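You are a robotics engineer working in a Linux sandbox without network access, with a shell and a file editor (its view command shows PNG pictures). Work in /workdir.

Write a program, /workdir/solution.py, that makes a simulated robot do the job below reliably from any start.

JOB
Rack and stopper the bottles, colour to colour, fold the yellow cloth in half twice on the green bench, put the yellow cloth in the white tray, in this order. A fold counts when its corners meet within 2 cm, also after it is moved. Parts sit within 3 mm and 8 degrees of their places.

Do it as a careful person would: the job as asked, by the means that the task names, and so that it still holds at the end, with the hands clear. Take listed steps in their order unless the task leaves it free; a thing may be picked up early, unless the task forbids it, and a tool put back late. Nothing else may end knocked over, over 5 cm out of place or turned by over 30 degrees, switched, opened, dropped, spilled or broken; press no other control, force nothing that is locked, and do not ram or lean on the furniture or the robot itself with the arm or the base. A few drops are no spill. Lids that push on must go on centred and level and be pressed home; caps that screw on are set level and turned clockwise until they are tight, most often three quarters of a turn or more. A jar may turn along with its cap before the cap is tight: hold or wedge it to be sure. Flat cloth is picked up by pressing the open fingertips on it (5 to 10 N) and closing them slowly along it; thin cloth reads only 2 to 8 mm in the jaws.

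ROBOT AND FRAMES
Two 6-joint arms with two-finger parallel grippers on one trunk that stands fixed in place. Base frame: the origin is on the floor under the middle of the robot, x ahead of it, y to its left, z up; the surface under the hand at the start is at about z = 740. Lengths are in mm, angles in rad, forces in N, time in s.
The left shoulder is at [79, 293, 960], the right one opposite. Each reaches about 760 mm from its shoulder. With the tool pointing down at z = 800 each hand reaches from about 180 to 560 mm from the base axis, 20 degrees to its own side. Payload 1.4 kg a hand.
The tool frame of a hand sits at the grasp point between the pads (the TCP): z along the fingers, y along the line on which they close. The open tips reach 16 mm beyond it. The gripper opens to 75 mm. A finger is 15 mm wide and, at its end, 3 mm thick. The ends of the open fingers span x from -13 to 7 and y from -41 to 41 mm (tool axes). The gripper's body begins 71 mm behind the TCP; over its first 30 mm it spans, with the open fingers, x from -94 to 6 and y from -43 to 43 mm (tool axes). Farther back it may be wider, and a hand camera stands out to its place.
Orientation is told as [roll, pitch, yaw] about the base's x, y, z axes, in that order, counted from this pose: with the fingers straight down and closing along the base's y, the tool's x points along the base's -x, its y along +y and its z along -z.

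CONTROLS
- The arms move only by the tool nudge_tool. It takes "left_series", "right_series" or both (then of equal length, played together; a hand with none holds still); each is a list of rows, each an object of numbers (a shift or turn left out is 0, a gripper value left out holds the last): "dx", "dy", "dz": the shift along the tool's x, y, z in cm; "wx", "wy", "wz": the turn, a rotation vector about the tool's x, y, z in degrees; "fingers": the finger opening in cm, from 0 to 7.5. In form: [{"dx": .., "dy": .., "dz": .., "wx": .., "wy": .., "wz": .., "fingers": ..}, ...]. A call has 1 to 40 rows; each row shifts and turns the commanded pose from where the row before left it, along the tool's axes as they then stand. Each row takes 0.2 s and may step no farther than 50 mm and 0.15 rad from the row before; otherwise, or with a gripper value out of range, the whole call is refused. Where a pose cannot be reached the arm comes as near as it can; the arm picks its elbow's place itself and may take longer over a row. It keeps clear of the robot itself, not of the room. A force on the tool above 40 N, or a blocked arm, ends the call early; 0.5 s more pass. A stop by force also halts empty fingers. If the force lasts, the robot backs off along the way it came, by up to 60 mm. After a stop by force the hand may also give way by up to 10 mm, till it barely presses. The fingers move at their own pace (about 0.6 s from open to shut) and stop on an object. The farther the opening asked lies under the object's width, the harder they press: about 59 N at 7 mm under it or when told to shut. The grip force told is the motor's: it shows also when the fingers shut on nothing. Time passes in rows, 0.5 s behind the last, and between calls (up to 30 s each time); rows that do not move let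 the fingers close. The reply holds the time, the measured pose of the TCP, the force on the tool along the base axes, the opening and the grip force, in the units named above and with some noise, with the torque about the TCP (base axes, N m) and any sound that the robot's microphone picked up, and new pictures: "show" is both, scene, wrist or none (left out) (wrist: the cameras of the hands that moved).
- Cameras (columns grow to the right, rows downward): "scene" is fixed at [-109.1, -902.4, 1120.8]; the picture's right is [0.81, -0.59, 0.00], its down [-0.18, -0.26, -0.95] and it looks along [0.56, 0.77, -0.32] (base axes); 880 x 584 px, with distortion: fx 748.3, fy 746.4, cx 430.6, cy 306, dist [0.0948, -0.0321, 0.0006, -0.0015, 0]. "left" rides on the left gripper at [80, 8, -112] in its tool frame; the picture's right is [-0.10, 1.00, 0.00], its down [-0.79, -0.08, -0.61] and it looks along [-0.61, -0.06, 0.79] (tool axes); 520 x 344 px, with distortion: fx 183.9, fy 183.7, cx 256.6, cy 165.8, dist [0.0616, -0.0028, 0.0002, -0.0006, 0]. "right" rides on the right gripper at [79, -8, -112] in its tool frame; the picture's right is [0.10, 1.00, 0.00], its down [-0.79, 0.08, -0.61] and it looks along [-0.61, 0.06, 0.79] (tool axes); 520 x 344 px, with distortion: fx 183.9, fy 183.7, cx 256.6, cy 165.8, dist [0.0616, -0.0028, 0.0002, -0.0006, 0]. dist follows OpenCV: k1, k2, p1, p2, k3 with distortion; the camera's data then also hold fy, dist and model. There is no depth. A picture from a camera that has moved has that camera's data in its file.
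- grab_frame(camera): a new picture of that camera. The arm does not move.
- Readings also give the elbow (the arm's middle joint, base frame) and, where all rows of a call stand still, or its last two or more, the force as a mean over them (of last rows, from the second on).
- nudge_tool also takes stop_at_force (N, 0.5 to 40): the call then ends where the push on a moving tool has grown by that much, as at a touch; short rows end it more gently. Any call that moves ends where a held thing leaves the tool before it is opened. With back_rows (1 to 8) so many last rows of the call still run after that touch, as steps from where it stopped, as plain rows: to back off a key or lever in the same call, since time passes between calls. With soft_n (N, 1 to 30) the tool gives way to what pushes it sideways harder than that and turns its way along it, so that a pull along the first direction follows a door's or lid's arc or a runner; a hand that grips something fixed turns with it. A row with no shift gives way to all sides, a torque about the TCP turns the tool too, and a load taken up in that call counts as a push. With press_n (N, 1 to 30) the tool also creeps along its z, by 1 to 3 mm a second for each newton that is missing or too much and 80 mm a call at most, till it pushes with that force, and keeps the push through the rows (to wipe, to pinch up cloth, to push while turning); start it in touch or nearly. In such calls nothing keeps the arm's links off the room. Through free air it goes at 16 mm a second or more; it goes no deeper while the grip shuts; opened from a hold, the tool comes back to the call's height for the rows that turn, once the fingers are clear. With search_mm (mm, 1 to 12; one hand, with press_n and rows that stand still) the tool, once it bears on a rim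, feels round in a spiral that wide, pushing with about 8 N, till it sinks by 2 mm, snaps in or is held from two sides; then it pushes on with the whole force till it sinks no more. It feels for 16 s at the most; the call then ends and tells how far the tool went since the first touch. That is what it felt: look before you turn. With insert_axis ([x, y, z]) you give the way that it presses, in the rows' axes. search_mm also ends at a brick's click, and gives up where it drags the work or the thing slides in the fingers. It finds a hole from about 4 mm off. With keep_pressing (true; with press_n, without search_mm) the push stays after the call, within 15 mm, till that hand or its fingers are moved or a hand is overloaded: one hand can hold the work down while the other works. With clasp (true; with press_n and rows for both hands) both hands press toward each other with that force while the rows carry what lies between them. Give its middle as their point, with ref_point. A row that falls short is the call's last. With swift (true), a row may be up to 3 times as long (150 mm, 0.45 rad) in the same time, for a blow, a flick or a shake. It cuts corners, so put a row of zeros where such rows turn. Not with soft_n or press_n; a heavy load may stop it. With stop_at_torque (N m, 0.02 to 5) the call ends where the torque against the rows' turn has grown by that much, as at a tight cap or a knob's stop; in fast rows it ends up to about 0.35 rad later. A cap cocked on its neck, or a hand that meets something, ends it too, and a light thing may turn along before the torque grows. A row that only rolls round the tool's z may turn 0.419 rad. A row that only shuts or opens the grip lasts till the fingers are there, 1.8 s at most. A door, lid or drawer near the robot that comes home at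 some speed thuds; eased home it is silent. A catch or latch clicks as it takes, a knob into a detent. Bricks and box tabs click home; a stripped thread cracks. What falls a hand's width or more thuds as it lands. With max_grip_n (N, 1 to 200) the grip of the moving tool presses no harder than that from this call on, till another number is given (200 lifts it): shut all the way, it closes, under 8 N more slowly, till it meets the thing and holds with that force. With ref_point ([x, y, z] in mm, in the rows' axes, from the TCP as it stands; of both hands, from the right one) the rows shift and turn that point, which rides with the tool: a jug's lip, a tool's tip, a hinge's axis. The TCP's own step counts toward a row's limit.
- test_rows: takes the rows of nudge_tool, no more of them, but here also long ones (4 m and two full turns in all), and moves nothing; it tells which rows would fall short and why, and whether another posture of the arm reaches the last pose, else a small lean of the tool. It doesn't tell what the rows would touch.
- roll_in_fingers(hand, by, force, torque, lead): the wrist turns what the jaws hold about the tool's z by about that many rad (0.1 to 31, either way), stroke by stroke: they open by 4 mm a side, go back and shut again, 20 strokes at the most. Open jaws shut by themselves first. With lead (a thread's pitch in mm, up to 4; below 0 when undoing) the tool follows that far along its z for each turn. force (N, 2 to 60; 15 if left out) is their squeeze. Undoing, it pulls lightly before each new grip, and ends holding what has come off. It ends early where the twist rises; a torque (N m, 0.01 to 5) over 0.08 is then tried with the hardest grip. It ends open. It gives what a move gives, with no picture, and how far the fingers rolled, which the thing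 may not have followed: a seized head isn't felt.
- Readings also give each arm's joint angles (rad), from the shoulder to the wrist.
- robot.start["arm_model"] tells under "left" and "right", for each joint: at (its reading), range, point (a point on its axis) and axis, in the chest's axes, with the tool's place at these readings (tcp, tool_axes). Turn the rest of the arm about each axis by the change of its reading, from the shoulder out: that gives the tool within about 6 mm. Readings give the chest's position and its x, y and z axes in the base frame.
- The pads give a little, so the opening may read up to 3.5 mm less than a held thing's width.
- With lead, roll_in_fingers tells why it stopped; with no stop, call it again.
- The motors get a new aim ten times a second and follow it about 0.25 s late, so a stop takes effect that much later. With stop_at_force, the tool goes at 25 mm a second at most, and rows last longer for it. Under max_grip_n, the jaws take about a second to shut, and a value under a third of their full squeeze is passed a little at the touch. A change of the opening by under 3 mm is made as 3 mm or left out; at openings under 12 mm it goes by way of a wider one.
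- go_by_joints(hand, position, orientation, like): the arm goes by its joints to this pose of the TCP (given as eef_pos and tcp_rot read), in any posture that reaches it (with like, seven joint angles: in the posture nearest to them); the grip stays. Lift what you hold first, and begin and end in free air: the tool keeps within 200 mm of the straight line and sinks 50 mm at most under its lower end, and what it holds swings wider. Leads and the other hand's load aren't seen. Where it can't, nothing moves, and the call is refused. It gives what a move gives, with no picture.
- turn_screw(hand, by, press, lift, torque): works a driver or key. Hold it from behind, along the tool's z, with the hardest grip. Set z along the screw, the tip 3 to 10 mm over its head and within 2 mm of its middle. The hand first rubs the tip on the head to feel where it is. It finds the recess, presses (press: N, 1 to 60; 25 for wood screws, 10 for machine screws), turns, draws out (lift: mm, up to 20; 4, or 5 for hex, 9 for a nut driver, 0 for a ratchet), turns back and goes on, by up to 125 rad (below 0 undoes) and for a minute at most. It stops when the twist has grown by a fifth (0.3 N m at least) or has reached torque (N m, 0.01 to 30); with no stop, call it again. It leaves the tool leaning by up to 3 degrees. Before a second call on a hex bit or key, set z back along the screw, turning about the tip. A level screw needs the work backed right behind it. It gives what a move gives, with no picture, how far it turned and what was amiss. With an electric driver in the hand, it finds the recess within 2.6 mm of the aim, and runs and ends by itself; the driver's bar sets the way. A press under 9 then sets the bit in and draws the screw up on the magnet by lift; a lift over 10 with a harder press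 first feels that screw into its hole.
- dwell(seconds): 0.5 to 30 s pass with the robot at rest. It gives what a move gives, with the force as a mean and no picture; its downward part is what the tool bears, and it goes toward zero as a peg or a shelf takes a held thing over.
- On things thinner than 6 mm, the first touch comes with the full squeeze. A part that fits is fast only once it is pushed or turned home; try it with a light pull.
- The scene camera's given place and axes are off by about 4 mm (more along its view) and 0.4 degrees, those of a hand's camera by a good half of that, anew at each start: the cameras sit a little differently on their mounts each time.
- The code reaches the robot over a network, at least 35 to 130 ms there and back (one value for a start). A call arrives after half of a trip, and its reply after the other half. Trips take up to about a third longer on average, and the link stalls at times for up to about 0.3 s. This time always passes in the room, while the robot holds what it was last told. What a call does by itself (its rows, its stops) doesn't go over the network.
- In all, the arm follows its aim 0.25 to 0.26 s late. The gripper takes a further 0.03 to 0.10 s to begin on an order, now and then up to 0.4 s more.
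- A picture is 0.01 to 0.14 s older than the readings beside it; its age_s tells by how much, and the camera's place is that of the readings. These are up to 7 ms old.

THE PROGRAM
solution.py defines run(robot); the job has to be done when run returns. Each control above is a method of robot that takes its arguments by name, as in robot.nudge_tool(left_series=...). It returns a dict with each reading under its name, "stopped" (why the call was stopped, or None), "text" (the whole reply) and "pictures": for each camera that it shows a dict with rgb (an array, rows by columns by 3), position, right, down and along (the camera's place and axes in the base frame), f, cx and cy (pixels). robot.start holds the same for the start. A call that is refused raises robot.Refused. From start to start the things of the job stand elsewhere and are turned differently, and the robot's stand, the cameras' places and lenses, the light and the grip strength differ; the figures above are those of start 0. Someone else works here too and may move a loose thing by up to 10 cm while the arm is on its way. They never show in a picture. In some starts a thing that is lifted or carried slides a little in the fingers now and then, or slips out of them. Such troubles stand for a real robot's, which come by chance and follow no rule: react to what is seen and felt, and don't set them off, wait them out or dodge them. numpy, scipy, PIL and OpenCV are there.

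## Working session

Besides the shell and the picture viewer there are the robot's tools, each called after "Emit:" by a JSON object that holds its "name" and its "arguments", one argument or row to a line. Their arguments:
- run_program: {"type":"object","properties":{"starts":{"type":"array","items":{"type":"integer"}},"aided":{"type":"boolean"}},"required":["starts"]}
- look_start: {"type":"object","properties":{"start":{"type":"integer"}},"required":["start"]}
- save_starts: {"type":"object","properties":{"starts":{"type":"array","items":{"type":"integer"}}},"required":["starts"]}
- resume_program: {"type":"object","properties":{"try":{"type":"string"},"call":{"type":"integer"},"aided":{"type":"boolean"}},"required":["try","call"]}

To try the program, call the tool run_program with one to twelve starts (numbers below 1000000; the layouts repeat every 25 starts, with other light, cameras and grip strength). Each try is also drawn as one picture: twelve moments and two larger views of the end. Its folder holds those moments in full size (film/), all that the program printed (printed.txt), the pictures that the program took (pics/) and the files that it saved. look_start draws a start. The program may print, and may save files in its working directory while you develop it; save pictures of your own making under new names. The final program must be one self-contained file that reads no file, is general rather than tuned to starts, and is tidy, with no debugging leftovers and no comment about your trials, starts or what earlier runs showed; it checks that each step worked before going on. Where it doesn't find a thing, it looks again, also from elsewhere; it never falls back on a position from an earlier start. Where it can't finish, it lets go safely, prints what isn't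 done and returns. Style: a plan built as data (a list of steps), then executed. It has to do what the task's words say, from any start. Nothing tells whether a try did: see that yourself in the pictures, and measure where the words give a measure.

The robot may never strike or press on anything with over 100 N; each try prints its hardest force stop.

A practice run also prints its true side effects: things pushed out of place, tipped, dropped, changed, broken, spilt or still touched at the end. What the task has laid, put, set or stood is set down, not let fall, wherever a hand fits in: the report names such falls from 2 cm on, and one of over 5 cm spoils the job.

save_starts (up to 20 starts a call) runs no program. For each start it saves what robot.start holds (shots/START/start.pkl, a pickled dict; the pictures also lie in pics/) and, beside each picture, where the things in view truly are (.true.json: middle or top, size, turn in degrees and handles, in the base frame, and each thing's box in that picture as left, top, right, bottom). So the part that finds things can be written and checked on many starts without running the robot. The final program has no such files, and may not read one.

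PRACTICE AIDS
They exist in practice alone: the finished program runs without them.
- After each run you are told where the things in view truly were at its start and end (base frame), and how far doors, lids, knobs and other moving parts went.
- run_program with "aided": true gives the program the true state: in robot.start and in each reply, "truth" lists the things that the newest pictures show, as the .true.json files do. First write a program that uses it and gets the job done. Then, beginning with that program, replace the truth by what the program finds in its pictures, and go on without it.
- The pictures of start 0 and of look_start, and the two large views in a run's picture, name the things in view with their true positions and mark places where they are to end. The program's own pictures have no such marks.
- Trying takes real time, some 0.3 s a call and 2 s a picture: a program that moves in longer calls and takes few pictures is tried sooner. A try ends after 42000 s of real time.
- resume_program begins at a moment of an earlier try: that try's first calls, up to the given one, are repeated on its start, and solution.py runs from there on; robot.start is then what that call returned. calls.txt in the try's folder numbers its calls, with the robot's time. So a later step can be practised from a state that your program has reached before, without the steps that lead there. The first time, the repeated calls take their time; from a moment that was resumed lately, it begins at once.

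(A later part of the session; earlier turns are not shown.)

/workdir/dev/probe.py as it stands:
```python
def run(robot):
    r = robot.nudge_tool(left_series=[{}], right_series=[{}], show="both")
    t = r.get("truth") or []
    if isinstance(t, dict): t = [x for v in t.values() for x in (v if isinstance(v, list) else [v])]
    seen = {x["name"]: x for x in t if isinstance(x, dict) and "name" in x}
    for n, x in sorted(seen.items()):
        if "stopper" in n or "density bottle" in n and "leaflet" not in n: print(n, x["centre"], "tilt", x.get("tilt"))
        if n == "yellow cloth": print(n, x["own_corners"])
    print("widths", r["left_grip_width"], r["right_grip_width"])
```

Emit:
{"name": "run_program", "arguments": {
  "starts": [545,524,525,526,527,528,529,530,531,532,533,534]
}}

```text
start 545: the program ran to its end; ended at 545 s after 320 calls; force stops 0; side effects: none; picture: runs/179_start545/film.png
truly, at the start (base frame, mm): bottle rack middle [440.0, 260.0, 753.0], turned -90.0 degrees; red density bottle middle [641.0, 178.0, 783.0], turned -88.0 degrees; red stopper middle [568.0, 247.0, 765.0], turned -88.0 degrees; blue density bottle middle [634.0, 322.0, 783.0], turned -88.0 degrees; blue stopper middle [571.0, 175.0, 765.0], turned -88.0 degrees; black density bottle middle [638.0, 250.0, 783.0], turned -88.0 degrees; black stopper middle [565.0, 319.0, 765.0], turned -88.0 degrees; yellow cloth middle [514.0, -60.0, 741.0], its own corners [[367.0, -226.0, 741.0], [664.0, -229.0, 742.0], [662.0, 110.0, 741.0], [364.0, 106.0, 746.0]], 100% lying open; green bench top [520.0, -60.0, 740.0], turned -90.0 degrees; cloth tray top [510.0, -390.0, 744.0], turned -90.0 degrees
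truly, at the end (base frame, mm): bottle rack middle [440.0, 260.0, 753.0], turned -90.0 degrees; red density bottle middle [445.0, 332.0, 789.0], turned -100.0 degrees; blue density bottle middle [445.0, 260.0, 789.0], turned -66.0 degrees; blue stopper middle [445.0, 260.0, 837.0], turned -80.0 degrees; black density bottle middle [445.0, 188.0, 789.0], turned -99.0 degrees; black stopper middle [444.0, 188.0, 835.0], turned -121.0 degrees; yellow cloth middle [512.0, -396.0, 748.0], its own corners [[584.0, -318.0, 746.0], [587.0, -320.0, 745.0], [588.0, -320.0, 749.0], [584.0, -320.0, 748.0]], 26% lying open; green bench top [520.0, -60.0, 740.0], turned -90.0 degrees; cloth tray top [510.0, -390.0, 744.0], turned -90.0 degrees; white tray middle [510.0, -390.0, 752.0], turned -90.0 degrees; bottle tray middle [607.0, 249.0, 748.0], turned -88.0 degrees
truly, parts that move: chest of test sheets this monday drawer slides from 0 (shut) to 260 (open) mm: 0 at the start, 0 to 0 on the way, 0 at the end; chest of test sheets this tuesday drawer slides from 0 (shut) to 260 (open) mm: 0 at the start, 0 to 0 on the way, 0 at the end
The job is done.

start 524: the program ran to its end; ended at 583 s after 350 calls; force stops 0; side effects: none; picture: runs/179_start524/film.png
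truly, at the start (base frame, mm): bottle rack middle [440.0, 260.0, 753.0], turned -90.0 degrees; red density bottle middle [630.0, 179.0, 783.0], turned -95.0 degrees; red stopper middle [567.0, 257.0, 765.0], turned -95.0 degrees; blue density bottle middle [643.0, 322.0, 783.0], turned -95.0 degrees; blue stopper middle [561.0, 185.0, 765.0], turned -95.0 degrees; black density bottle middle [637.0, 251.0, 783.0], turned -95.0 degrees; black stopper middle [574.0, 329.0, 765.0], turned -95.0 degrees; yellow cloth middle [514.0, -60.0, 741.0], its own corners [[367.0, -226.0, 741.0], [664.0, -229.0, 742.0], [662.0, 110.0, 741.0], [364.0, 106.0, 746.0]], 100% lying open; green bench top [520.0, -60.0, 740.0], turned -90.0 degrees; cloth tray top [510.0, -390.0, 744.0], turned -90.0 degrees
truly, at the end (base frame, mm): bottle rack middle [440.0, 260.0, 753.0], turned -90.0 degrees; red density bottle middle [445.0, 332.0, 789.0], turned -123.0 degrees; red stopper middle [444.0, 332.0, 835.0], turned -85.0 degrees; blue density bottle middle [445.0, 260.0, 789.0], turned -58.0 degrees; blue stopper middle [445.0, 260.0, 835.0], turned -88.0 degrees; black density bottle middle [445.0, 188.0, 789.0], turned -106.0 degrees; yellow cloth middle [511.0, -393.0, 748.0], its own corners [[584.0, -317.0, 746.0], [587.0, -317.0, 745.0], [585.0, -315.0, 749.0], [583.0, -315.0, 748.0]], 26% lying open; green bench top [520.0, -60.0, 740.0], turned -90.0 degrees; cloth tray top [510.0, -390.0, 744.0], turned -90.0 degrees; white tray middle [510.0, -390.0, 752.0], turned -90.0 degrees; bottle tray middle [606.0, 253.0, 748.0], turned -95.0 degrees
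truly, parts that move: chest of test sheets this monday drawer slides from 0 (shut) to 260 (open) mm: 0 at the start, 0 to 0 on the way, 0 at the end
The job is done.

start 525: the program ran to its end; ended at 576 s after 334 calls; force stops 0; side effects: none; picture: runs/179_start525/film.png
truly, at the start (base frame, mm): bottle rack middle [440.0, 160.0, 753.0], turned -90.0 degrees; red density bottle middle [638.0, 95.0, 783.0], turned -90.0 degrees; red stopper middle [569.0, 167.0, 765.0], turned -90.0 degrees; blue density bottle middle [639.0, 239.0, 783.0], turned -90.0 degrees; blue stopper middle [568.0, 95.0, 765.0], turned -90.0 degrees; black density bottle middle [639.0, 167.0, 783.0], turned -90.0 degrees; black stopper middle [569.0, 239.0, 765.0], turned -90.0 degrees; yellow cloth middle [514.0, -160.0, 741.0], its own corners [[367.0, -326.0, 741.0], [664.0, -329.0, 742.0], [662.0, 10.0, 741.0], [364.0, 6.0, 746.0]], 100% lying open; green bench top [520.0, -160.0, 740.0], turned -90.0 degrees; cloth tray top [510.0, -490.0, 744.0], turned -90.0 degrees
truly, at the end (base frame, mm): bottle rack middle [441.0, 160.0, 753.0], turned -90.0 degrees; red density bottle middle [446.0, 232.0, 789.0], turned -127.0 degrees; red stopper middle [446.0, 231.0, 835.0], turned -86.0 degrees; blue density bottle middle [446.0, 159.0, 789.0], turned -76.0 degrees; blue stopper middle [447.0, 159.0, 835.0], turned -58.0 degrees; black density bottle middle [446.0, 87.0, 789.0], turned -99.0 degrees; black stopper middle [446.0, 86.0, 835.0], turned -97.0 degrees; yellow cloth middle [524.0, -505.0, 748.0], its own corners [[606.0, -438.0, 746.0], [609.0, -440.0, 745.0], [610.0, -442.0, 749.0], [600.0, -435.0, 747.0]], 27% lying open; green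 bench top [520.0, -160.0, 740.0], turned -90.0 degrees; cloth tray top [510.0, -490.0, 744.0], turned -90.0 degrees; white tray middle [510.0, -490.0, 752.0], turned -90.0 degrees; bottle tray middle [607.0, 167.0, 748.0], turned -90.0 degrees
The job is done.

start 526: the program ran to its end; ended at 572 s after 335 calls; force stops 0; side effects: none; picture: runs/179_start526/film.png
truly, at the start (base frame, mm): bottle rack middle [440.0, 310.0, 753.0], turned -90.0 degrees; red density bottle middle [626.0, 237.0, 783.0], turned -90.0 degrees; red stopper middle [556.0, 309.0, 765.0], turned -90.0 degrees; blue density bottle middle [626.0, 381.0, 783.0], turned -90.0 degrees; blue stopper middle [556.0, 237.0, 765.0], turned -90.0 degrees; black density bottle middle [626.0, 309.0, 783.0], turned -90.0 degrees; black stopper middle [556.0, 381.0, 765.0], turned -90.0 degrees; yellow cloth middle [514.0, -10.0, 741.0], its own corners [[367.0, -176.0, 741.0], [664.0, -179.0, 742.0], [662.0, 160.0, 741.0], [364.0, 156.0, 746.0]], 100% lying open; green bench top [520.0, -10.0, 740.0], turned -90.0 degrees; cloth tray top [510.0, -340.0, 744.0], turned -90.0 degrees; white tray middle [510.0, -340.0, 752.0], turned -90.0 degrees
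truly, at the end (base frame, mm): bottle rack middle [440.0, 310.0, 753.0], turned -90.0 degrees; red density bottle middle [444.0, 381.0, 789.0], turned -28.0 degrees; red stopper middle [444.0, 381.0, 835.0], turned -79.0 degrees; blue density bottle middle [445.0, 310.0, 789.0], turned -82.0 degrees; blue stopper middle [445.0, 310.0, 835.0], turned -81.0 degrees; black density bottle middle [444.0, 238.0, 789.0], turned -99.0 degrees; black stopper middle [443.0, 238.0, 835.0], turned -76.0 degrees; yellow cloth middle [507.0, -346.0, 748.0], its own corners [[571.0, -266.0, 746.0], [576.0, -268.0, 745.0], [587.0, -267.0, 747.0], [582.0, -266.0, 746.0]], 27% lying open; green bench top [520.0, -10.0, 740.0], turned -90.0 degrees; cloth tray top [510.0, -340.0, 744.0], turned -90.0 degrees; white tray middle [510.0, -340.0, 752.0], turned -90.0 degrees; bottle tray middle [597.0, 310.0, 748.0], turned -90.0 degrees
truly, parts that move: chest of test sheets this monday drawer slides from 0 (shut) to 260 (open) mm: 0 at the start, 0 to 0 on the way, 0 at the end; chest of test sheets this tuesday drawer slides from 0 (shut) to 260 (open) mm: 0 at the start, 0 to 0 on the way, 0 at the end
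The job is done.

start 527: the program ran to its end; ended at 861 s after 501 calls; force stops 0; side effects: none; picture: runs/179_start527/film.png
truly, at the start (base frame, mm): bottle rack middle [440.0, 260.0, 753.0], turned -90.0 degrees; red density bottle middle [637.0, 177.0, 783.0], turned -90.0 degrees; red stopper middle [568.0, 249.0, 765.0], turned -90.0 degrees; blue density bottle middle [638.0, 321.0, 783.0], turned -90.0 degrees; blue stopper middle [567.0, 177.0, 765.0], turned -90.0 degrees; black density bottle middle [638.0, 249.0, 783.0], turned -90.0 degrees; black stopper middle [568.0, 321.0, 765.0], turned -90.0 degrees; yellow cloth middle [514.0, -60.0, 741.0], its own corners [[367.0, -226.0, 741.0], [664.0, -229.0, 742.0], [662.0, 110.0, 741.0], [364.0, 106.0, 746.0]], 100% lying open; green bench top [520.0, -60.0, 740.0], turned -90.0 degrees; cloth tray top [510.0, -390.0, 744.0], turned -90.0 degrees; white tray middle [510.0, -390.0, 752.0], turned -90.0 degrees
truly, at the end (base frame, mm): bottle rack middle [441.0, 260.0, 753.0], turned -90.0 degrees; red density bottle middle [446.0, 332.0, 789.0], turned -29.0 degrees; red stopper middle [446.0, 331.0, 835.0], turned -80.0 degrees; blue density bottle middle [446.0, 260.0, 789.0], turned -70.0 degrees; blue stopper middle [446.0, 259.0, 835.0], turned -133.0 degrees; black density bottle middle [447.0, 188.0, 789.0], turned -101.0 degrees; black stopper middle [447.0, 187.0, 835.0], turned -124.0 degrees; yellow cloth middle [505.0, -397.0, 748.0], its own corners [[571.0, -316.0, 746.0], [576.0, -318.0, 745.0], [580.0, -317.0, 749.0], [575.0, -315.0, 747.0]], 27% lying open; green bench top [520.0, -60.0, 740.0], turned -90.0 degrees; cloth tray top [510.0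, -390.0, 744.0], turned -90.0 degrees; white tray middle [510.0, -390.0, 752.0], turned -90.0 degrees; bottle tray middle [606.0, 250.0, 748.0], turned -90.0 degrees
Trying to stopper the blue bottle: the blue stopper does not go in.
Trying to stopper the blue bottle: the blue stopper is not in its place yet.
The job is done.

start 528: the program ran to its end; ended at 690 s after 407 calls; force stops 0; side effects: none; picture: runs/179_start528/film.png
truly, at the start (base frame, mm): bottle rack middle [440.0, 210.0, 753.0], turned -90.0 degrees; red density bottle middle [641.0, 131.0, 783.0], turned -86.0 degrees; red stopper middle [566.0, 198.0, 765.0], turned -86.0 degrees; blue density bottle middle [631.0, 275.0, 783.0], turned -86.0 degrees; blue stopper middle [571.0, 126.0, 765.0], turned -86.0 degrees; black density bottle middle [636.0, 203.0, 783.0], turned -86.0 degrees; black stopper middle [561.0, 270.0, 765.0], turned -86.0 degrees; yellow cloth middle [514.0, -110.0, 741.0], its own corners [[367.0, -276.0, 741.0], [664.0, -279.0, 742.0], [662.0, 60.0, 741.0], [364.0, 56.0, 746.0]], 100% lying open; green bench top [520.0, -110.0, 740.0], turned -90.0 degrees; cloth tray top [510.0, -440.0, 744.0], turned -90.0 degrees; white tray middle [510.0, -440.0, 752.0], turned -90.0 degrees
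truly, at the end (base frame, mm): bottle rack middle [441.0, 210.0, 753.0], turned -90.0 degrees; red density bottle middle [447.0, 282.0, 789.0], turned -120.0 degrees; red stopper middle [447.0, 282.0, 835.0], turned -78.0 degrees; blue density bottle middle [447.0, 209.0, 789.0], turned -67.0 degrees; blue stopper middle [447.0, 209.0, 836.0], turned -66.0 degrees; black density bottle middle [447.0, 137.0, 789.0], turned -99.0 degrees; black stopper middle [446.0, 137.0, 835.0], turned -121.0 degrees; yellow cloth middle [524.0, -441.0, 748.0], its own corners [[602.0, -371.0, 746.0], [605.0, -373.0, 745.0], [611.0, -376.0, 749.0], [606.0, -374.0, 747.0]], 26% lying open; green bench top [520.0, -110.0, 740.0], turned -90.0 degrees; cloth tray top [510.0, -440.0, 744.0], turned -90.0 degrees; white tray middle [510.0, -440.0, 752.0], turned -90.0 degrees; bottle tray middle [604.0, 201.0, 748.0], turned -86.0 degrees
truly, parts that move: chest of test sheets this monday drawer slides from 0 (shut) to 260 (open) mm: 0 at the start, 0 to 0 on the way, 0 at the end
The job is done.

start 529: the program ran to its end; ended at 605 s after 352 calls; force stops 0; side effects: none; picture: runs/179_start529/film.png
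truly, at the start (base frame, mm): bottle rack middle [440.0, 260.0, 753.0], turned -90.0 degrees; red density bottle middle [624.0, 176.0, 783.0], turned -89.0 degrees; red stopper middle [553.0, 247.0, 765.0], turned -89.0 degrees; blue density bottle middle [622.0, 320.0, 783.0], turned -89.0 degrees; blue stopper middle [554.0, 175.0, 765.0], turned -89.0 degrees; black density bottle middle [623.0, 248.0, 783.0], turned -89.0 degrees; black stopper middle [552.0, 319.0, 765.0], turned -89.0 degrees; yellow cloth middle [514.0, -60.0, 741.0], its own corners [[367.0, -226.0, 741.0], [664.0, -229.0, 742.0], [662.0, 110.0, 741.0], [364.0, 106.0, 746.0]], 100% lying open; green bench top [520.0, -60.0, 740.0], turned -90.0 degrees; cloth tray top [510.0, -390.0, 744.0], turned -90.0 degrees
truly, at the end (base frame, mm): bottle rack middle [440.0, 260.0, 753.0], turned -90.0 degrees; red density bottle middle [445.0, 332.0, 789.0], turned -101.0 degrees; red stopper middle [445.0, 331.0, 835.0], turned -78.0 degrees; blue density bottle middle [444.0, 260.0, 789.0], turned -142.0 degrees; blue stopper middle [444.0, 260.0, 835.0], turned -81.0 degrees; black density bottle middle [444.0, 188.0, 789.0], turned -100.0 degrees; yellow cloth middle [506.0, -400.0, 748.0], its own corners [[576.0, -321.0, 746.0], [580.0, -322.0, 745.0], [579.0, -323.0, 750.0], [576.0, -323.0, 748.0]], 27% lying open; green bench top [520.0, -60.0, 740.0], turned -90.0 degrees; cloth tray top [510.0, -390.0, 744.0], turned -90.0 degrees; white tray middle [510.0, -390.0, 752.0], turned -90.0 degrees; bottle tray middle [592.0, 246.0, 748.0], turned -89.0 degrees
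truly, parts that move: chest of test sheets this monday drawer slides from 0 (shut) to 260 (open) mm: 0 at the start, 0 to 0 on the way, 0 at the end; chest of test sheets this tuesday drawer slides from 0 (shut) to 260 (open) mm: 0 at the start, 0 to 0 on the way, 0 at the end
The job is done.

start 530: the program ran to its end; ended at 596 s after 335 calls; force stops 0; side effects: none; picture: runs/179_start530/film.png
truly, at the start (base frame, mm): bottle rack middle [440.0, 360.0, 753.0], turned -90.0 degrees; red density bottle middle [620.0, 288.0, 783.0], turned -90.0 degrees; red stopper middle [550.0, 360.0, 765.0], turned -90.0 degrees; blue density bottle middle [620.0, 432.0, 783.0], turned -90.0 degrees; blue stopper middle [550.0, 288.0, 765.0], turned -90.0 degrees; black density bottle middle [620.0, 360.0, 783.0], turned -90.0 degrees; black stopper middle [550.0, 432.0, 765.0], turned -90.0 degrees; yellow cloth middle [514.0, 40.0, 741.0], its own corners [[367.0, -126.0, 741.0], [664.0, -129.0, 742.0], [662.0, 210.0, 741.0], [364.0, 206.0, 746.0]], 100% lying open; green bench top [520.0, 40.0, 740.0], turned -90.0 degrees; cloth tray top [510.0, -290.0, 744.0], turned -90.0 degrees; white tray middle [510.0, -290.0, 752.0], turned -90.0 degrees
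truly, at the end (base frame, mm): bottle rack middle [440.0, 360.0, 753.0], turned -90.0 degrees; red density bottle middle [444.0, 432.0, 789.0], turned -25.0 degrees; blue density bottle middle [444.0, 360.0, 789.0], turned -50.0 degrees; blue stopper middle [443.0, 360.0, 835.0], turned -80.0 degrees; black density bottle middle [444.0, 288.0, 789.0], turned -98.0 degrees; black stopper middle [443.0, 287.0, 835.0], turned -137.0 degrees; yellow cloth middle [512.0, -299.0, 748.0], its own corners [[584.0, -221.0, 746.0], [587.0, -223.0, 745.0], [585.0, -221.0, 750.0], [582.0, -221.0, 748.0]], 25% lying open; green bench top [520.0, 40.0, 740.0], turned -90.0 degrees; cloth tray top [510.0, -290.0, 744.0], turned -90.0 degrees; white tray middle [510.0, -290.0, 752.0], turned -90.0 degrees; bottle tray middle [592.0, 360.0, 748.0], turned -91.0 degrees
Trying to rack the red bottle: the left arm cannot reach [628. 289. 811.].
Trying to rack the red bottle: the red bottle is not in its place yet.
The job is done.

start 531: the program ran to its end; ended at 597 s after 337 calls; force stops 0; side effects: none; picture: runs/179_start531/film.png
truly, at the start (base frame, mm): bottle rack middle [440.0, 310.0, 753.0], turned -90.0 degrees; red density bottle middle [626.0, 231.0, 783.0], turned -89.0 degrees; red stopper middle [555.0, 303.0, 765.0], turned -89.0 degrees; blue density bottle middle [624.0, 375.0, 783.0], turned -89.0 degrees; blue stopper middle [556.0, 231.0, 765.0], turned -89.0 degrees; black density bottle middle [625.0, 303.0, 783.0], turned -89.0 degrees; black stopper middle [554.0, 375.0, 765.0], turned -89.0 degrees; yellow cloth middle [514.0, -10.0, 741.0], its own corners [[367.0, -176.0, 741.0], [664.0, -179.0, 742.0], [662.0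, 160.0, 741.0], [364.0, 156.0, 746.0]], 100% lying open; green bench top [520.0, -10.0, 740.0], turned -90.0 degrees; cloth tray top [510.0, -340.0, 744.0], turned -90.0 degrees; white tray middle [510.0, -340.0, 752.0], turned -90.0 degrees
truly, at the end (base frame, mm): bottle rack middle [440.0, 310.0, 753.0], turned -90.0 degrees; red density bottle middle [445.0, 382.0, 789.0], turned -25.0 degrees; blue density bottle middle [445.0, 310.0, 789.0], turned -50.0 degrees; black density bottle middle [446.0, 238.0, 789.0], turned -99.0 degrees; yellow cloth middle [512.0, -347.0, 748.0], its own corners [[585.0, -270.0, 746.0], [587.0, -272.0, 745.0], [586.0, -269.0, 749.0], [583.0, -271.0, 748.0]], 26% lying open; green bench top [520.0, -10.0, 740.0], turned -90.0 degrees; cloth tray top [510.0, -340.0, 744.0], turned -90.0 degrees; white tray middle [510.0, -340.0, 752.0], turned -90.0 degrees; bottle tray middle [596.0, 304.0, 748.0], turned -90.0 degrees
truly, parts that move: chest of test sheets this monday drawer slides from 0 (shut) to 260 (open) mm: 0 at the start, 0 to 0 on the way, 0 at the end
The job is done.

start 532: the program ran to its end; ended at 602 s after 361 calls; force stops 0; side effects: none; picture: runs/179_start532/film.png
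truly, at the start (base frame, mm): bottle rack middle [440.0, 360.0, 753.0], turned -90.0 degrees; red density bottle middle [622.0, 281.0, 783.0], turned -92.0 degrees; red stopper middle [554.0, 355.0, 765.0], turned -92.0 degrees; blue density bottle middle [626.0, 425.0, 783.0], turned -92.0 degrees; blue stopper middle [552.0, 284.0, 765.0], turned -92.0 degrees; black density bottle middle [624.0, 353.0, 783.0], turned -92.0 degrees; black stopper middle [556.0, 427.0, 765.0], turned -92.0 degrees; yellow cloth middle [514.0, 40.0, 741.0], its own corners [[367.0, -126.0, 741.0], [664.0, -129.0, 742.0], [662.0, 210.0, 741.0], [364.0, 206.0, 746.0]], 100% lying open; green bench top [520.0, 40.0, 740.0], turned -90.0 degrees; cloth tray top [510.0, -290.0, 744.0], turned -90.0 degrees; white tray middle [510.0, -290.0, 752.0], turned -90.0 degrees
truly, at the end (base frame, mm): bottle rack middle [440.0, 360.0, 753.0], turned -90.0 degrees; red density bottle middle [445.0, 432.0, 789.0], turned -100.0 degrees; red stopper middle [444.0, 432.0, 835.0], turned -79.0 degrees; blue density bottle middle [445.0, 360.0, 789.0], turned -50.0 degrees; yellow cloth middle [515.0, -297.0, 748.0], its own corners [[591.0, -223.0, 746.0], [594.0, -225.0, 745.0], [594.0, -225.0, 749.0], [586.0, -220.0, 747.0]], 26% lying open; green bench top [520.0, 40.0, 740.0], turned -90.0 degrees; cloth tray top [510.0, -290.0, 744.0], turned -90.0 degrees; white tray middle [510.0, -290.0, 752.0], turned -90.0 degrees; bottle tray middle [594.0, 355.0, 748.0], turned -92.0 degrees
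truly, parts that move: chest of test sheets this monday drawer slides from 0 (shut) to 260 (open) mm: 0 at the start, 0 to 0 on the way, 0 at the end
The job is done.

start 533: the program ran to its end; ended at 594 s after 331 calls; force stops 0; side effects: none; picture: runs/179_start533/film.png
truly, at the start (base frame, mm): bottle rack middle [440.0, 210.0, 753.0], turned -90.0 degrees; red density bottle middle [632.0, 119.0, 783.0], turned -90.0 degrees; red stopper middle [562.0, 191.0, 765.0], turned -90.0 degrees; blue density bottle middle [631.0, 263.0, 783.0], turned -90.0 degrees; blue stopper middle [562.0, 119.0, 765.0], turned -90.0 degrees; black density bottle middle [632.0, 191.0, 783.0], turned -90.0 degrees; black stopper middle [561.0, 263.0, 765.0], turned -90.0 degrees; yellow cloth middle [514.0, -110.0, 741.0], its own corners [[367.0, -276.0, 741.0], [664.0, -279.0, 742.0], [662.0, 60.0, 741.0], [364.0, 56.0, 746.0]], 100% lying open; green bench top [520.0, -110.0, 740.0], turned -90.0 degrees; cloth tray top [510.0, -440.0, 744.0], turned -90.0 degrees; white tray middle [510.0, -440.0, 752.0], turned -90.0 degrees
truly, at the end (base frame, mm): bottle rack middle [440.0, 210.0, 753.0], turned -90.0 degrees; red density bottle middle [445.0, 282.0, 789.0], turned -30.0 degrees; blue density bottle middle [445.0, 209.0, 789.0], turned -69.0 degrees; black density bottle middle [444.0, 138.0, 789.0], turned -102.0 degrees; black stopper middle [444.0, 138.0, 835.0], turned -139.0 degrees; yellow cloth middle [518.0, -447.0, 748.0], its own corners [[588.0, -371.0, 746.0], [595.0, -375.0, 745.0], [602.0, -375.0, 748.0], [597.0, -373.0, 746.0]], 27% lying open; green bench top [520.0, -110.0, 740.0], turned -90.0 degrees;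 cloth tray top [510.0, -440.0, 744.0], turned -90.0 degrees; white tray middle [510.0, -440.0, 752.0], turned -90.0 degrees; bottle tray middle [602.0, 191.0, 748.0], turned -90.0 degrees
The job is done.

start 534: the program ran to its end; ended at 603 s after 343 calls; force stops 0; side effects: none; picture: runs/179_start534/film.png
truly, at the start (base frame, mm): bottle rack middle [440.0, 310.0, 753.0], turned -90.0 degrees; red density bottle middle [639.0, 221.0, 783.0], turned -87.0 degrees; red stopper middle [565.0, 289.0, 765.0], turned -87.0 degrees; blue density bottle middle [631.0, 365.0, 783.0], turned -87.0 degrees; blue stopper middle [569.0, 217.0, 765.0], turned -87.0 degrees; black density bottle middle [635.0, 293.0, 783.0], turned -87.0 degrees; black stopper middle [561.0, 361.0, 765.0], turned -87.0 degrees; yellow cloth middle [514.0, -10.0, 741.0], its own corners [[367.0, -176.0, 741.0], [664.0, -179.0, 742.0], [662.0, 160.0, 741.0], [364.0, 156.0, 746.0]], 100% lying open; green bench top [520.0, -10.0, 740.0], turned -90.0 degrees; cloth tray top [510.0, -340.0, 744.0], turned -90.0 degrees; white tray middle [510.0, -340.0, 752.0], turned -90.0 degrees
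truly, at the end (base frame, mm): bottle rack middle [440.0, 310.0, 753.0], turned -90.0 degrees; red density bottle middle [445.0, 382.0, 789.0], turned -22.0 degrees; red stopper middle [445.0, 381.0, 835.0], turned -73.0 degrees; blue density bottle middle [446.0, 309.0, 789.0], turned -62.0 degrees; blue stopper middle [446.0, 310.0, 835.0], turned -76.0 degrees; black density bottle middle [446.0, 238.0, 789.0], turned -95.0 degrees; black stopper middle [446.0, 238.0, 835.0], turned -103.0 degrees; yellow cloth middle [509.0, -348.0, 748.0], its own corners [[590.0, -278.0, 747.0], [592.0, -279.0, 745.0], [582.0, -271.0, 749.0], [580.0, -270.0, 748.0]], 27% lying open; green bench top [520.0, -10.0, 740.0], turned -90.0 degrees; cloth tray top [510.0, -340.0, 744.0], turned -90.0 degrees; white tray middle [510.0, -340.0, 752.0], turned -90.0 degrees; bottle tray middle [605.0, 291.0, 748.0], turned -87.0 degrees
The job is done.
```

```bash
cd /workdir/dev; grep -n "^def " m5_bottles.py | tr '\n' ' '; sed -n '/^def fits/,/^def [a-z_]*(/p' m5_bottles.py | head -12; sed -n '255,420p' m5_bottles.py
```

```text
27:def look_from(cell, x, y): 34:def survey(cell, wanted): 53:def look_round(cell, spot): 66:def hunt(cell, thing): 92:def parts(world): 96:def find_parts(cell): 101:def clearance(world, tool, width, spared): 120:def tool_on(thing, axes, opening): 127:def holds(arm, thing): 142:def hovering(thing, hold): 147:def best_hold(cell, arm, thing, opening): 161:def home_in(cell, arm, goal_for, point, tolerance, landings=10, step=9.0): 180:def fits(arm, thing): 185:def get_over(cell, thing, opening): 209:def take(cell, thing): 237:def slant_of(load): 242:def upright_at(arm, foot, heading): 251:def held_foot(arm): 255:def mouth_of(seat): 259:def carry_to(cell, seat):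 278:def lower_into(cell, seat): 305:def release(cell): 318:def press_home(cell, seat, extra=0): 335:def standing_out(thing): 340:def fit(cell, name): 360:def check_fit(cell, name): 377:def resting_place(cell): 398:def set_down(cell): 411:def stand_up(cell, thing): def fits(arm, thing):
    """Whether the fingers' opening is that of a good hold on the thing."""
    return -4 < arm.width - HANDLING[thing.kind].width < 0.8


def get_over(cell, thing, opening):
def mouth_of(seat):
    return seat.foot + UP * (RING_TOP if seat.kind == "ring" else BOTTLE_TOP)


def carry_to(cell, seat):
    """Lift the held thing and bring it over its seat, wherever that has got to."""
    arm = cell.left
    height = HANDLING[arm.load.thing.kind].carry_height
    cell.rise(arm, arm.pose[2, 3] + 16, step=6)
    cell.rise(arm, arm.pose[2, 3] + height - held_foot(arm)[2], step=20)
    for _ in range(4):
        aimed = np.r_[seat.foot[:2], height]
        over = upright_at(arm, aimed, arm.heading_to(aimed))
        side = np.clip((held_foot(arm) - aimed) * [1, 0, 0], -55, 55)
        cell.move(arm, shifted(over, side), over, step=22)
        cell.look(arm)
        if not (seat.seen or seat.seat and seat.seat.seen):
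            survey(cell, [seat])
        elif np.linalg.norm((seat.foot - aimed)[:2]) < 10:
            return
    raise Trouble(f"cannot get over the {seat.name}")


def lower_into(cell, seat):
    """Line the held thing up by sight and lower it; where it meets the rim, feel farther or nearer."""
    arm, load = cell.left, cell.left.load
    heading, offsets = arm.heading_to(seat.foot), [0, 0, 1.5, -1.5, 0, 3, -3, 4.5, -4.5]

    def goal():
        return upright_at(arm, mouth_of(seat) + np.r_[offsets[0] * toward(heading), 3], heading)

    def sunk():
        return mouth_of(seat)[2] - held_foot(arm)[2]

    for _ in home_in(cell, arm, goal, load.frame[:3, 3], 0.9, 26):
        cell.move(arm, shifted(arm.pose, UP * (sunk() - 11)), step=3, free=False)
        if load.thing.kind == "stopper":
            cell.push([arm], 11)
        cell.look(arm)
        if sunk() > 3 and fits(arm, load.thing):
            return
        # The camera tells distance poorly; the rim's height tells it better.
        sight = unit(apply(load.frame, UP * load.thing.LEVEL[load.thing.kind]) - CAMERA_PLACE)
        load.frame[:3, 3] += sight * np.clip(0.7 * sunk() / min(arm.pose[2, :3] @ sight, -0.4), -2.5, 2.5)
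        cell.push([arm], 0)
        cell.move(arm, shifted(arm.pose, UP * 8), step=4)
        offsets.append(offsets.pop(0))
    raise Trouble(f"the {load.thing.name} does not go in")


def release(cell):
    """Open the fingers and draw them clear of the thing."""
    arm, thing = cell.left, cell.left.load.thing
    if arm.push:
        cell.push([arm], 0)
    cell.steady(arm)
    cell.grip([arm], HANDLING[thing.kind].width + 16, rows=3)
    arm.load, thing.held = None, False
    cell.move(arm, shifted(arm.pose, UP * 10), step=5)
    cell.look(arm)
    cell.rise(arm, BENCH + 150, step=20)


def press_home(cell, seat, extra=0):
    """Push the held thing to the bottom of its seat and let it go."""
    arm, thing = cell.left, cell.left.load.thing
    handling = HANDLING[thing.kind]
    home = mouth_of(seat) - UP * handling.depth
    if thing.kind == "bottle":
        cell.move(arm, shifted(arm.pose, UP * (home[2] - 3 - held_foot(arm)[2])), step=4, free=False)
    for force in handling.pushes:
        cell.push([arm], force + extra)
    short = max(held_foot(arm)[2] - home[2], 0)
    if thing.kind == "bottle" and short > 6:
        raise Trouble(f"the {thing.name} sticks in its ring")
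    thing.seat, seat.guest = seat, thing
    cell.world.put(thing, home + UP * (thing.kind == "stopper") * short, 1.0, 2.0 if thing.kind == "stopper" else 0.3)
    release(cell)


def standing_out(thing):
    """How far a seated thing stands over the bottom of its seat."""
    return thing.foot[2] - mouth_of(thing.seat)[2] + HANDLING[thing.kind].depth


def fit(cell, name):
    """Put a bottle in the ring, or a stopper in the bottle, of its colour."""
    thing = cell.world[name]
    seat = cell.world[f"{thing.colour} {SEATS[thing.kind]}"]
    if thing.held:
        set_down(cell)
    if thing.fallen and thing.seat is None:
        stand_up(cell, thing)
    if not (thing.known and seat.known):
        survey(cell, [thing, seat])
    if thing.seat is None:
        take(cell, thing)
        carry_to(cell, seat)
        lower_into(cell, seat)
        press_home(cell, seat)
    if thing.kind == "stopper" and standing_out(thing) > 2.2:
        take(cell, thing)
        press_home(cell, seat, extra=3)


def check_fit(cell, name):
    """The thing must be seen standing in its seat."""
    arm, thing = cell.left, cell.world[name]
    if thing.seat is None:
        raise Trouble(f"the {thing.name} is not in its place yet")
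    for back, aside in ((0, 0), (20, -25), (0, 25)):
        if not thing.seen:
            spot = np.r_[thing.foot[:2] + [-back, aside], BENCH + 160]
            cell.move(arm, pose(spot, aim(15, arm.heading_to(spot))), fingers=75)
            cell.look(arm)
    if not thing.seen or np.linalg.norm((thing.foot - thing.seat.foot)[:2]) > 6:
        cell.world.unseat(thing)
        raise Trouble(f"the {thing.name} is not in its place")
    if standing_out(thing) > 4:
        raise Trouble(f"the {thing.name} is not pressed home")


def resting_place(cell):
    """The tool's pose that rests the held thing on the bench before the rack: upright, or else lying crosswise."""
    arm, load, choices = cell.left, cell.left.load, []
    thing, slant = load.thing, slant_of(load)
    righted = np.clip(slant, -FLATTEST, FLATTEST)
    tilts = [righted] if abs(slant - righted) <= HANDLING[thing.kind].wobble else [slant - 90 * np.sign(slant)]
    others = [other.foot[:2] for other in parts(cell.world) if other.known and other is not thing]
    for aside, tilt, swing in product((0, 70, -70, 170), tilts, range(-110, 111, 10)):
        spot = np.array([OPEN_BENCH - 35, cell.world["blue ring"].foot[1] + aside])
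        tool = pose(np.r_[spot, BENCH], aim(tilt, arm.heading_to(spot) + swing))
        tool = shifted(tool, UP * (BENCH - thing.underside(tool @ load.frame)))
        away = tool[:2, :3] @ load.frame[:3, 2] @ toward(arm.heading_to(spot))
        free = min(clearance(cell.world, tool, 75, []), np.linalg.norm(others - spot, axis=1).min() - 75)
        cost = 100 * abs(away + 0.25) + 0.1 * abs(abs(swing) - 50) + 0.1 * abs(aside)
        choices.append((cost + 3 * max(0, 14 - free), tool))
    for _, tool in sorted(choices, key=lambda choice: choice[0]):
        if all(arm.room(goal) > 10 for goal in [tool, *line(arm.pose, shifted(tool, UP * 140), rows=5)[1:]]):
            return tool
    raise Trouble(f"cannot set the {thing.name} down")


def set_down(cell):
    """Put the held thing on the bench in front of the rack."""
    arm, load = cell.left, cell.left.load
    cell.rise(arm, arm.pose[2, 3] + 16, step=6)
    cell.rise(arm, BENCH + 170, step=15)
    rest = resting_place(cell)
    cell.move(arm, shifted(rest, UP * 140), shifted(rest, UP * 15), step=18)
    cell.move(arm, shifted(rest, -2 * UP), step=4, free=False)
    cell.push([arm], 3)
    cell.world.lay(load.thing, shifted(arm.pose @ load.frame, UP * (rest[2, 3] - arm.pose[2, 3])), 4)
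    release(cell)


def stand_up(cell, thing):
    """Find a fallen thing and stand it on the bench; one that lies the wrong way round is first laid anew."""
    for _ in range(4):
        hunt(cell, thing)
        if thing.fallen:
            take(cell, thing)
            set_down(cell)
        if not thing.fallen:
            return
    raise Trouble(f"the {thing.name} does not stand")
```

View /workdir/runs/179_start545/film.png

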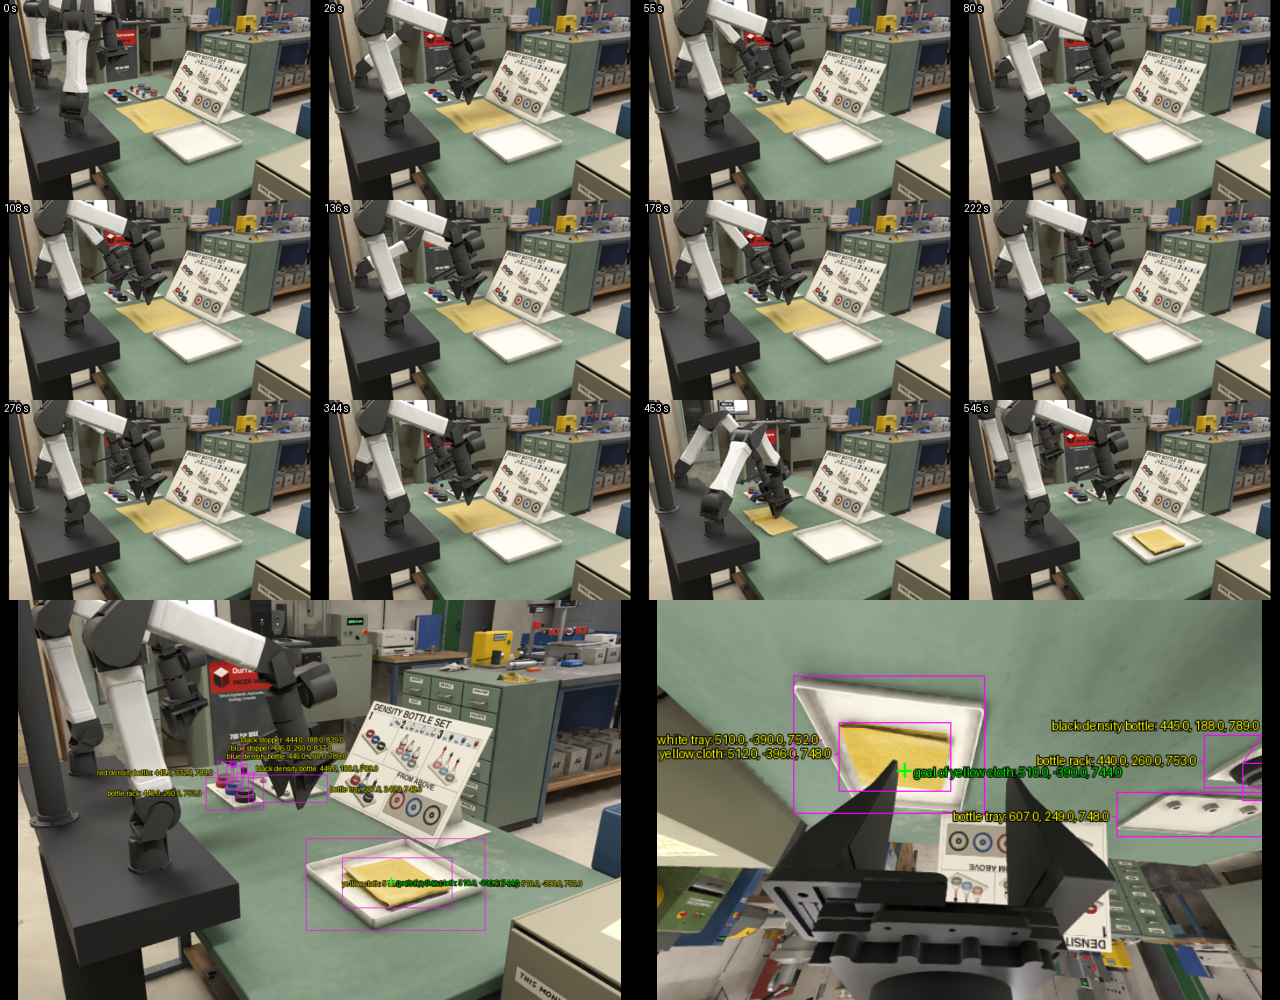

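```bash
cd /workdir/dev; sed -n 1,26p m5_bottles.py; python3 - <<'E'
import glob,re,numpy as np
R=[]
for f in sorted(glob.glob('/workdir/runs/*/printed.txt')):
    for m in re.finditer(r'RESULT released (\w+) stopper True \[([^\]]*)\] TRUE \[([^\]]*)\]',open(f,errors='ignore').read()):
        R.append((int(f.split('/')[3][:3]),float(m[2].split()[2]),float(m[3].split()[2])))
R=np.array([r for r in R if r[0]>=36]); print(len(R),'vision',np.percentile(R[:,1],[0,5,50,95,100]),'true',dict(zip(*np.unique(R[:,2],return_counts=True))))
print(R[R[:,2]<np.median(R[:,2])-0.5].tolist())
E
cp probe.py ../solution.py
```

```text
# ---------------------------------------------------------------- bottles and stoppers

CAMERA_PLACE, CAMERA_RADIUS = np.array([80.0, 0.0, -112.0]), 24.0
PAD = np.array([0.0, 0.0, 9.0])
SEATS = {"bottle": "ring", "stopper": "bottle"}
STATIONS = [(400, 260), (460, 200), (460, 340), (390, 400), (390, 120), (470, 130), (310, 200), (430, 30), (310, 390)]
FLATTEST, OPEN_BENCH = 48, 380.0


class Handling(NamedTuple):
    """How a kind of part is held, carried and seated; heights are those over its foot, or of its foot."""
    grasp_height: float
    width: float
    squeeze: float
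    carry_height: float
    depth: float
    pushes: tuple
    wobble: float


HANDLING = {"bottle": Handling(29.0, 2 * BOTTLE_RADIUS, 30, BENCH + 64, RING_TOP - RING_FLOOR, (5,), 12),
            "stopper": Handling(25.0, 2 * HEAD_RADIUS, 55, BENCH + 112, HEAD_LOW, (20, 28), 0)}


56 vision [63.9 64.2 64.8 65.7 65.7] true {np.float64(12.0): np.int64(3), np.float64(13.0): np.int64(2), np.float64(14.0): np.int64(51)}
[[36.0, 65.4, 13.0], [133.0, 65.7, 12.0], [133.0, 65.5, 12.0], [133.0, 65.4, 12.0], [135.0, 65.7, 13.0]]
```

Emit:
{"name": "resume_program", "arguments": {
  "try": "179_start531",
  "call": 337,
  "aided": true
}}

```text
start 531: the program ran to its end; ended at 598 s after 1 calls; force stops 0; side effects: none; picture: runs/180_start531/film.png
truly, at the start (base frame, mm): bottle rack middle [440.0, 310.0, 753.0], turned -90.0 degrees; red density bottle middle [626.0, 231.0, 783.0], turned -89.0 degrees; red stopper middle [555.0, 303.0, 765.0], turned -89.0 degrees; blue density bottle middle [624.0, 375.0, 783.0], turned -89.0 degrees; blue stopper middle [556.0, 231.0, 765.0], turned -89.0 degrees; black density bottle middle [625.0, 303.0, 783.0], turned -89.0 degrees; black stopper middle [554.0, 375.0, 765.0], turned -89.0 degrees; yellow cloth middle [514.0, -10.0, 741.0], its own corners [[367.0, -176.0, 741.0], [664.0, -179.0, 742.0], [662.0, 160.0, 741.0], [364.0, 156.0, 746.0]], 100% lying open; green bench top [520.0, -10.0, 740.0], turned -90.0 degrees; cloth tray top [510.0, -340.0, 744.0], turned -90.0 degrees; white tray middle [510.0, -340.0, 752.0], turned -90.0 degrees
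truly, at the end (base frame, mm): bottle rack middle [440.0, 310.0, 753.0], turned -90.0 degrees; red density bottle middle [445.0, 382.0, 789.0], turned -25.0 degrees; red stopper middle [445.0, 381.0, 835.0], turned -78.0 degrees; blue density bottle middle [445.0, 310.0, 789.0], turned -50.0 degrees; blue stopper middle [444.0, 309.0, 835.0], turned -79.0 degrees; black density bottle middle [446.0, 238.0, 789.0], turned -99.0 degrees; black stopper middle [445.0, 238.0, 835.0], turned -63.0 degrees; yellow cloth middle [512.0, -347.0, 748.0], its own corners [[585.0, -270.0, 746.0], [587.0, -272.0, 745.0], [586.0, -269.0, 749.0], [583.0, -271.0, 748.0]], 26% lying open; green bench top [520.0, -10.0, 740.0], turned -90.0 degrees; cloth tray top [510.0, -340.0, 744.0], turned -90.0 degrees; white tray middle [510.0, -340.0, 752.0], turned -90.0 degrees; bottle tray middle [596.0, 304.0, 748.0], turned -90.0 degrees
truly, parts that move: chest of test sheets this monday drawer slides from 0 (shut) to 260 (open) mm: 0 at the start, 0 to 0 on the way, 0 at the end
black density bottle [446.0, 238.0, 789.0] tilt 0
black stopper [445.0, 238.0, 835.0] tilt 0
blue density bottle [445.0, 310.0, 789.0] tilt 0
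blue stopper [444.0, 309.0, 835.0] tilt 0
red density bottle [445.0, 382.0, 789.0] tilt 0
red stopper [445.0, 381.0, 835.0] tilt 0
yellow cloth [[585.0, -270.0, 746.0], [587.0, -272.0, 745.0], [586.0, -269.0, 749.0], [583.0, -271.0, 748.0]]
widths 75.0 74.9
```

Emit:
{"name": "resume_program", "arguments": {
  "try": "179_start532",
  "call": 361,
  "aided": true
}}

```text
start 532: the program ran to its end; ended at 602 s after 1 calls; force stops 0; side effects: none; picture: runs/181_start532/film.png
truly, at the start (base frame, mm): bottle rack middle [440.0, 360.0, 753.0], turned -90.0 degrees; red density bottle middle [622.0, 281.0, 783.0], turned -92.0 degrees; red stopper middle [554.0, 355.0, 765.0], turned -92.0 degrees; blue density bottle middle [626.0, 425.0, 783.0], turned -92.0 degrees; blue stopper middle [552.0, 284.0, 765.0], turned -92.0 degrees; black density bottle middle [624.0, 353.0, 783.0], turned -92.0 degrees; black stopper middle [556.0, 427.0, 765.0], turned -92.0 degrees; yellow cloth middle [514.0, 40.0, 741.0], its own corners [[367.0, -126.0, 741.0], [664.0, -129.0, 742.0], [662.0, 210.0, 741.0], [364.0, 206.0, 746.0]], 100% lying open; green bench top [520.0, 40.0, 740.0], turned -90.0 degrees; cloth tray top [510.0, -290.0, 744.0], turned -90.0 degrees; white tray middle [510.0, -290.0, 752.0], turned -90.0 degrees
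truly, at the end (base frame, mm): bottle rack middle [440.0, 360.0, 753.0], turned -90.0 degrees; red density bottle middle [445.0, 432.0, 789.0], turned -100.0 degrees; red stopper middle [444.0, 432.0, 835.0], turned -79.0 degrees; blue density bottle middle [445.0, 360.0, 789.0], turned -50.0 degrees; blue stopper middle [445.0, 360.0, 835.0], turned -80.0 degrees; black density bottle middle [445.0, 287.0, 789.0], turned -98.0 degrees; black stopper middle [446.0, 287.0, 835.0], turned -108.0 degrees; yellow cloth middle [515.0, -297.0, 748.0], its own corners [[591.0, -223.0, 746.0], [594.0, -225.0, 745.0], [594.0, -225.0, 749.0], [586.0, -220.0, 747.0]], 26% lying open; green bench top [520.0, 40.0, 740.0], turned -90.0 degrees; cloth tray top [510.0, -290.0, 744.0], turned -90.0 degrees; white tray middle [510.0, -290.0, 752.0], turned -90.0 degrees; bottle tray middle [594.0, 355.0, 748.0], turned -92.0 degrees
truly, parts that move: chest of test sheets this monday drawer slides from 0 (shut) to 260 (open) mm: 0 at the start, 0 to 0 on the way, 0 at the end
black density bottle [445.0, 287.0, 789.0] tilt 0
black stopper [446.0, 287.0, 835.0] tilt 2
blue density bottle [445.0, 360.0, 789.0] tilt 0
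blue stopper [445.0, 360.0, 835.0] tilt 0
red density bottle [445.0, 432.0, 789.0] tilt 0
red stopper [444.0, 432.0, 835.0] tilt 0
yellow cloth [[591.0, -223.0, 746.0], [594.0, -225.0, 745.0], [594.0, -225.0, 749.0], [586.0, -220.0, 747.0]]
widths 74.7 74.7
```

Emit:
{"name": "resume_program", "arguments": {
  "try": "179_start533",
  "call": 331,
  "aided": true
}}

```text
start 533: the program ran to its end; ended at 595 s after 1 calls; force stops 0; side effects: none; picture: runs/182_start533/film.png
truly, at the start (base frame, mm): bottle rack middle [440.0, 210.0, 753.0], turned -90.0 degrees; red density bottle middle [632.0, 119.0, 783.0], turned -90.0 degrees; red stopper middle [562.0, 191.0, 765.0], turned -90.0 degrees; blue density bottle middle [631.0, 263.0, 783.0], turned -90.0 degrees; blue stopper middle [562.0, 119.0, 765.0], turned -90.0 degrees; black density bottle middle [632.0, 191.0, 783.0], turned -90.0 degrees; black stopper middle [561.0, 263.0, 765.0], turned -90.0 degrees; yellow cloth middle [514.0, -110.0, 741.0], its own corners [[367.0, -276.0, 741.0], [664.0, -279.0, 742.0], [662.0, 60.0, 741.0], [364.0, 56.0, 746.0]], 100% lying open; green bench top [520.0, -110.0, 740.0], turned -90.0 degrees; cloth tray top [510.0, -440.0, 744.0], turned -90.0 degrees; white tray middle [510.0, -440.0, 752.0], turned -90.0 degrees
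truly, at the end (base frame, mm): bottle rack middle [440.0, 210.0, 753.0], turned -90.0 degrees; red density bottle middle [445.0, 282.0, 789.0], turned -30.0 degrees; red stopper middle [445.0, 282.0, 835.0], turned -80.0 degrees; blue density bottle middle [445.0, 209.0, 789.0], turned -69.0 degrees; black density bottle middle [444.0, 138.0, 789.0], turned -102.0 degrees; black stopper middle [444.0, 138.0, 835.0], turned -139.0 degrees; yellow cloth middle [518.0, -447.0, 748.0], its own corners [[588.0, -371.0, 746.0], [595.0, -375.0, 745.0], [602.0, -375.0, 748.0], [597.0, -373.0, 746.0]], 27% lying open; green bench top [520.0, -110.0, 740.0], turned -90.0 degrees; cloth tray top [510.0, -440.0, 744.0], turned -90.0 degrees; white tray middle [510.0, -440.0, 752.0], turned -90.0 degrees; bottle tray middle [602.0, 191.0, 748.0], turned -90.0 degrees
black density bottle [444.0, 138.0, 789.0] tilt 0
black stopper [444.0, 138.0, 835.0] tilt 0
blue density bottle [445.0, 209.0, 789.0] tilt 0
red density bottle [445.0, 282.0, 789.0] tilt 0
red stopper [445.0, 282.0, 835.0] tilt 0
yellow cloth [[588.0, -371.0, 746.0], [595.0, -375.0, 745.0], [602.0, -375.0, 748.0], [597.0, -373.0, 746.0]]
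widths 74.9 74.9
```

Emit:
{"name": "resume_program", "arguments": {
  "try": "179_start530",
  "call": 335,
  "aided": true
}}

```text
start 530: the program ran to its end; ended at 597 s after 1 calls; force stops 0; side effects: none; picture: runs/183_start530/film.png
truly, at the start (base frame, mm): bottle rack middle [440.0, 360.0, 753.0], turned -90.0 degrees; red density bottle middle [620.0, 288.0, 783.0], turned -90.0 degrees; red stopper middle [550.0, 360.0, 765.0], turned -90.0 degrees; blue density bottle middle [620.0, 432.0, 783.0], turned -90.0 degrees; blue stopper middle [550.0, 288.0, 765.0], turned -90.0 degrees; black density bottle middle [620.0, 360.0, 783.0], turned -90.0 degrees; black stopper middle [550.0, 432.0, 765.0], turned -90.0 degrees; yellow cloth middle [514.0, 40.0, 741.0], its own corners [[367.0, -126.0, 741.0], [664.0, -129.0, 742.0], [662.0, 210.0, 741.0], [364.0, 206.0, 746.0]], 100% lying open; green bench top [520.0, 40.0, 740.0], turned -90.0 degrees; cloth tray top [510.0, -290.0, 744.0], turned -90.0 degrees; white tray middle [510.0, -290.0, 752.0], turned -90.0 degrees
truly, at the end (base frame, mm): bottle rack middle [440.0, 360.0, 753.0], turned -90.0 degrees; red density bottle middle [444.0, 432.0, 789.0], turned -25.0 degrees; red stopper middle [444.0, 431.0, 835.0], turned -78.0 degrees; blue density bottle middle [444.0, 360.0, 789.0], turned -50.0 degrees; blue stopper middle [443.0, 360.0, 835.0], turned -80.0 degrees; black density bottle middle [444.0, 288.0, 789.0], turned -98.0 degrees; black stopper middle [443.0, 287.0, 835.0], turned -137.0 degrees; yellow cloth middle [512.0, -299.0, 748.0], its own corners [[584.0, -221.0, 746.0], [587.0, -223.0, 745.0], [585.0, -221.0, 750.0], [582.0, -221.0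, 748.0]], 25% lying open; green bench top [520.0, 40.0, 740.0], turned -90.0 degrees; cloth tray top [510.0, -290.0, 744.0], turned -90.0 degrees; white tray middle [510.0, -290.0, 752.0], turned -90.0 degrees; bottle tray middle [592.0, 360.0, 748.0], turned -91.0 degrees
black density bottle [444.0, 288.0, 789.0] tilt 0
black stopper [443.0, 287.0, 835.0] tilt 0
blue density bottle [444.0, 360.0, 789.0] tilt 0
blue stopper [443.0, 360.0, 835.0] tilt 0
red density bottle [444.0, 432.0, 789.0] tilt 0
red stopper [444.0, 431.0, 835.0] tilt 0
yellow cloth [[584.0, -221.0, 746.0], [587.0, -223.0, 745.0], [585.0, -221.0, 750.0], [582.0, -221.0, 748.0]]
widths 74.5 75.0
```

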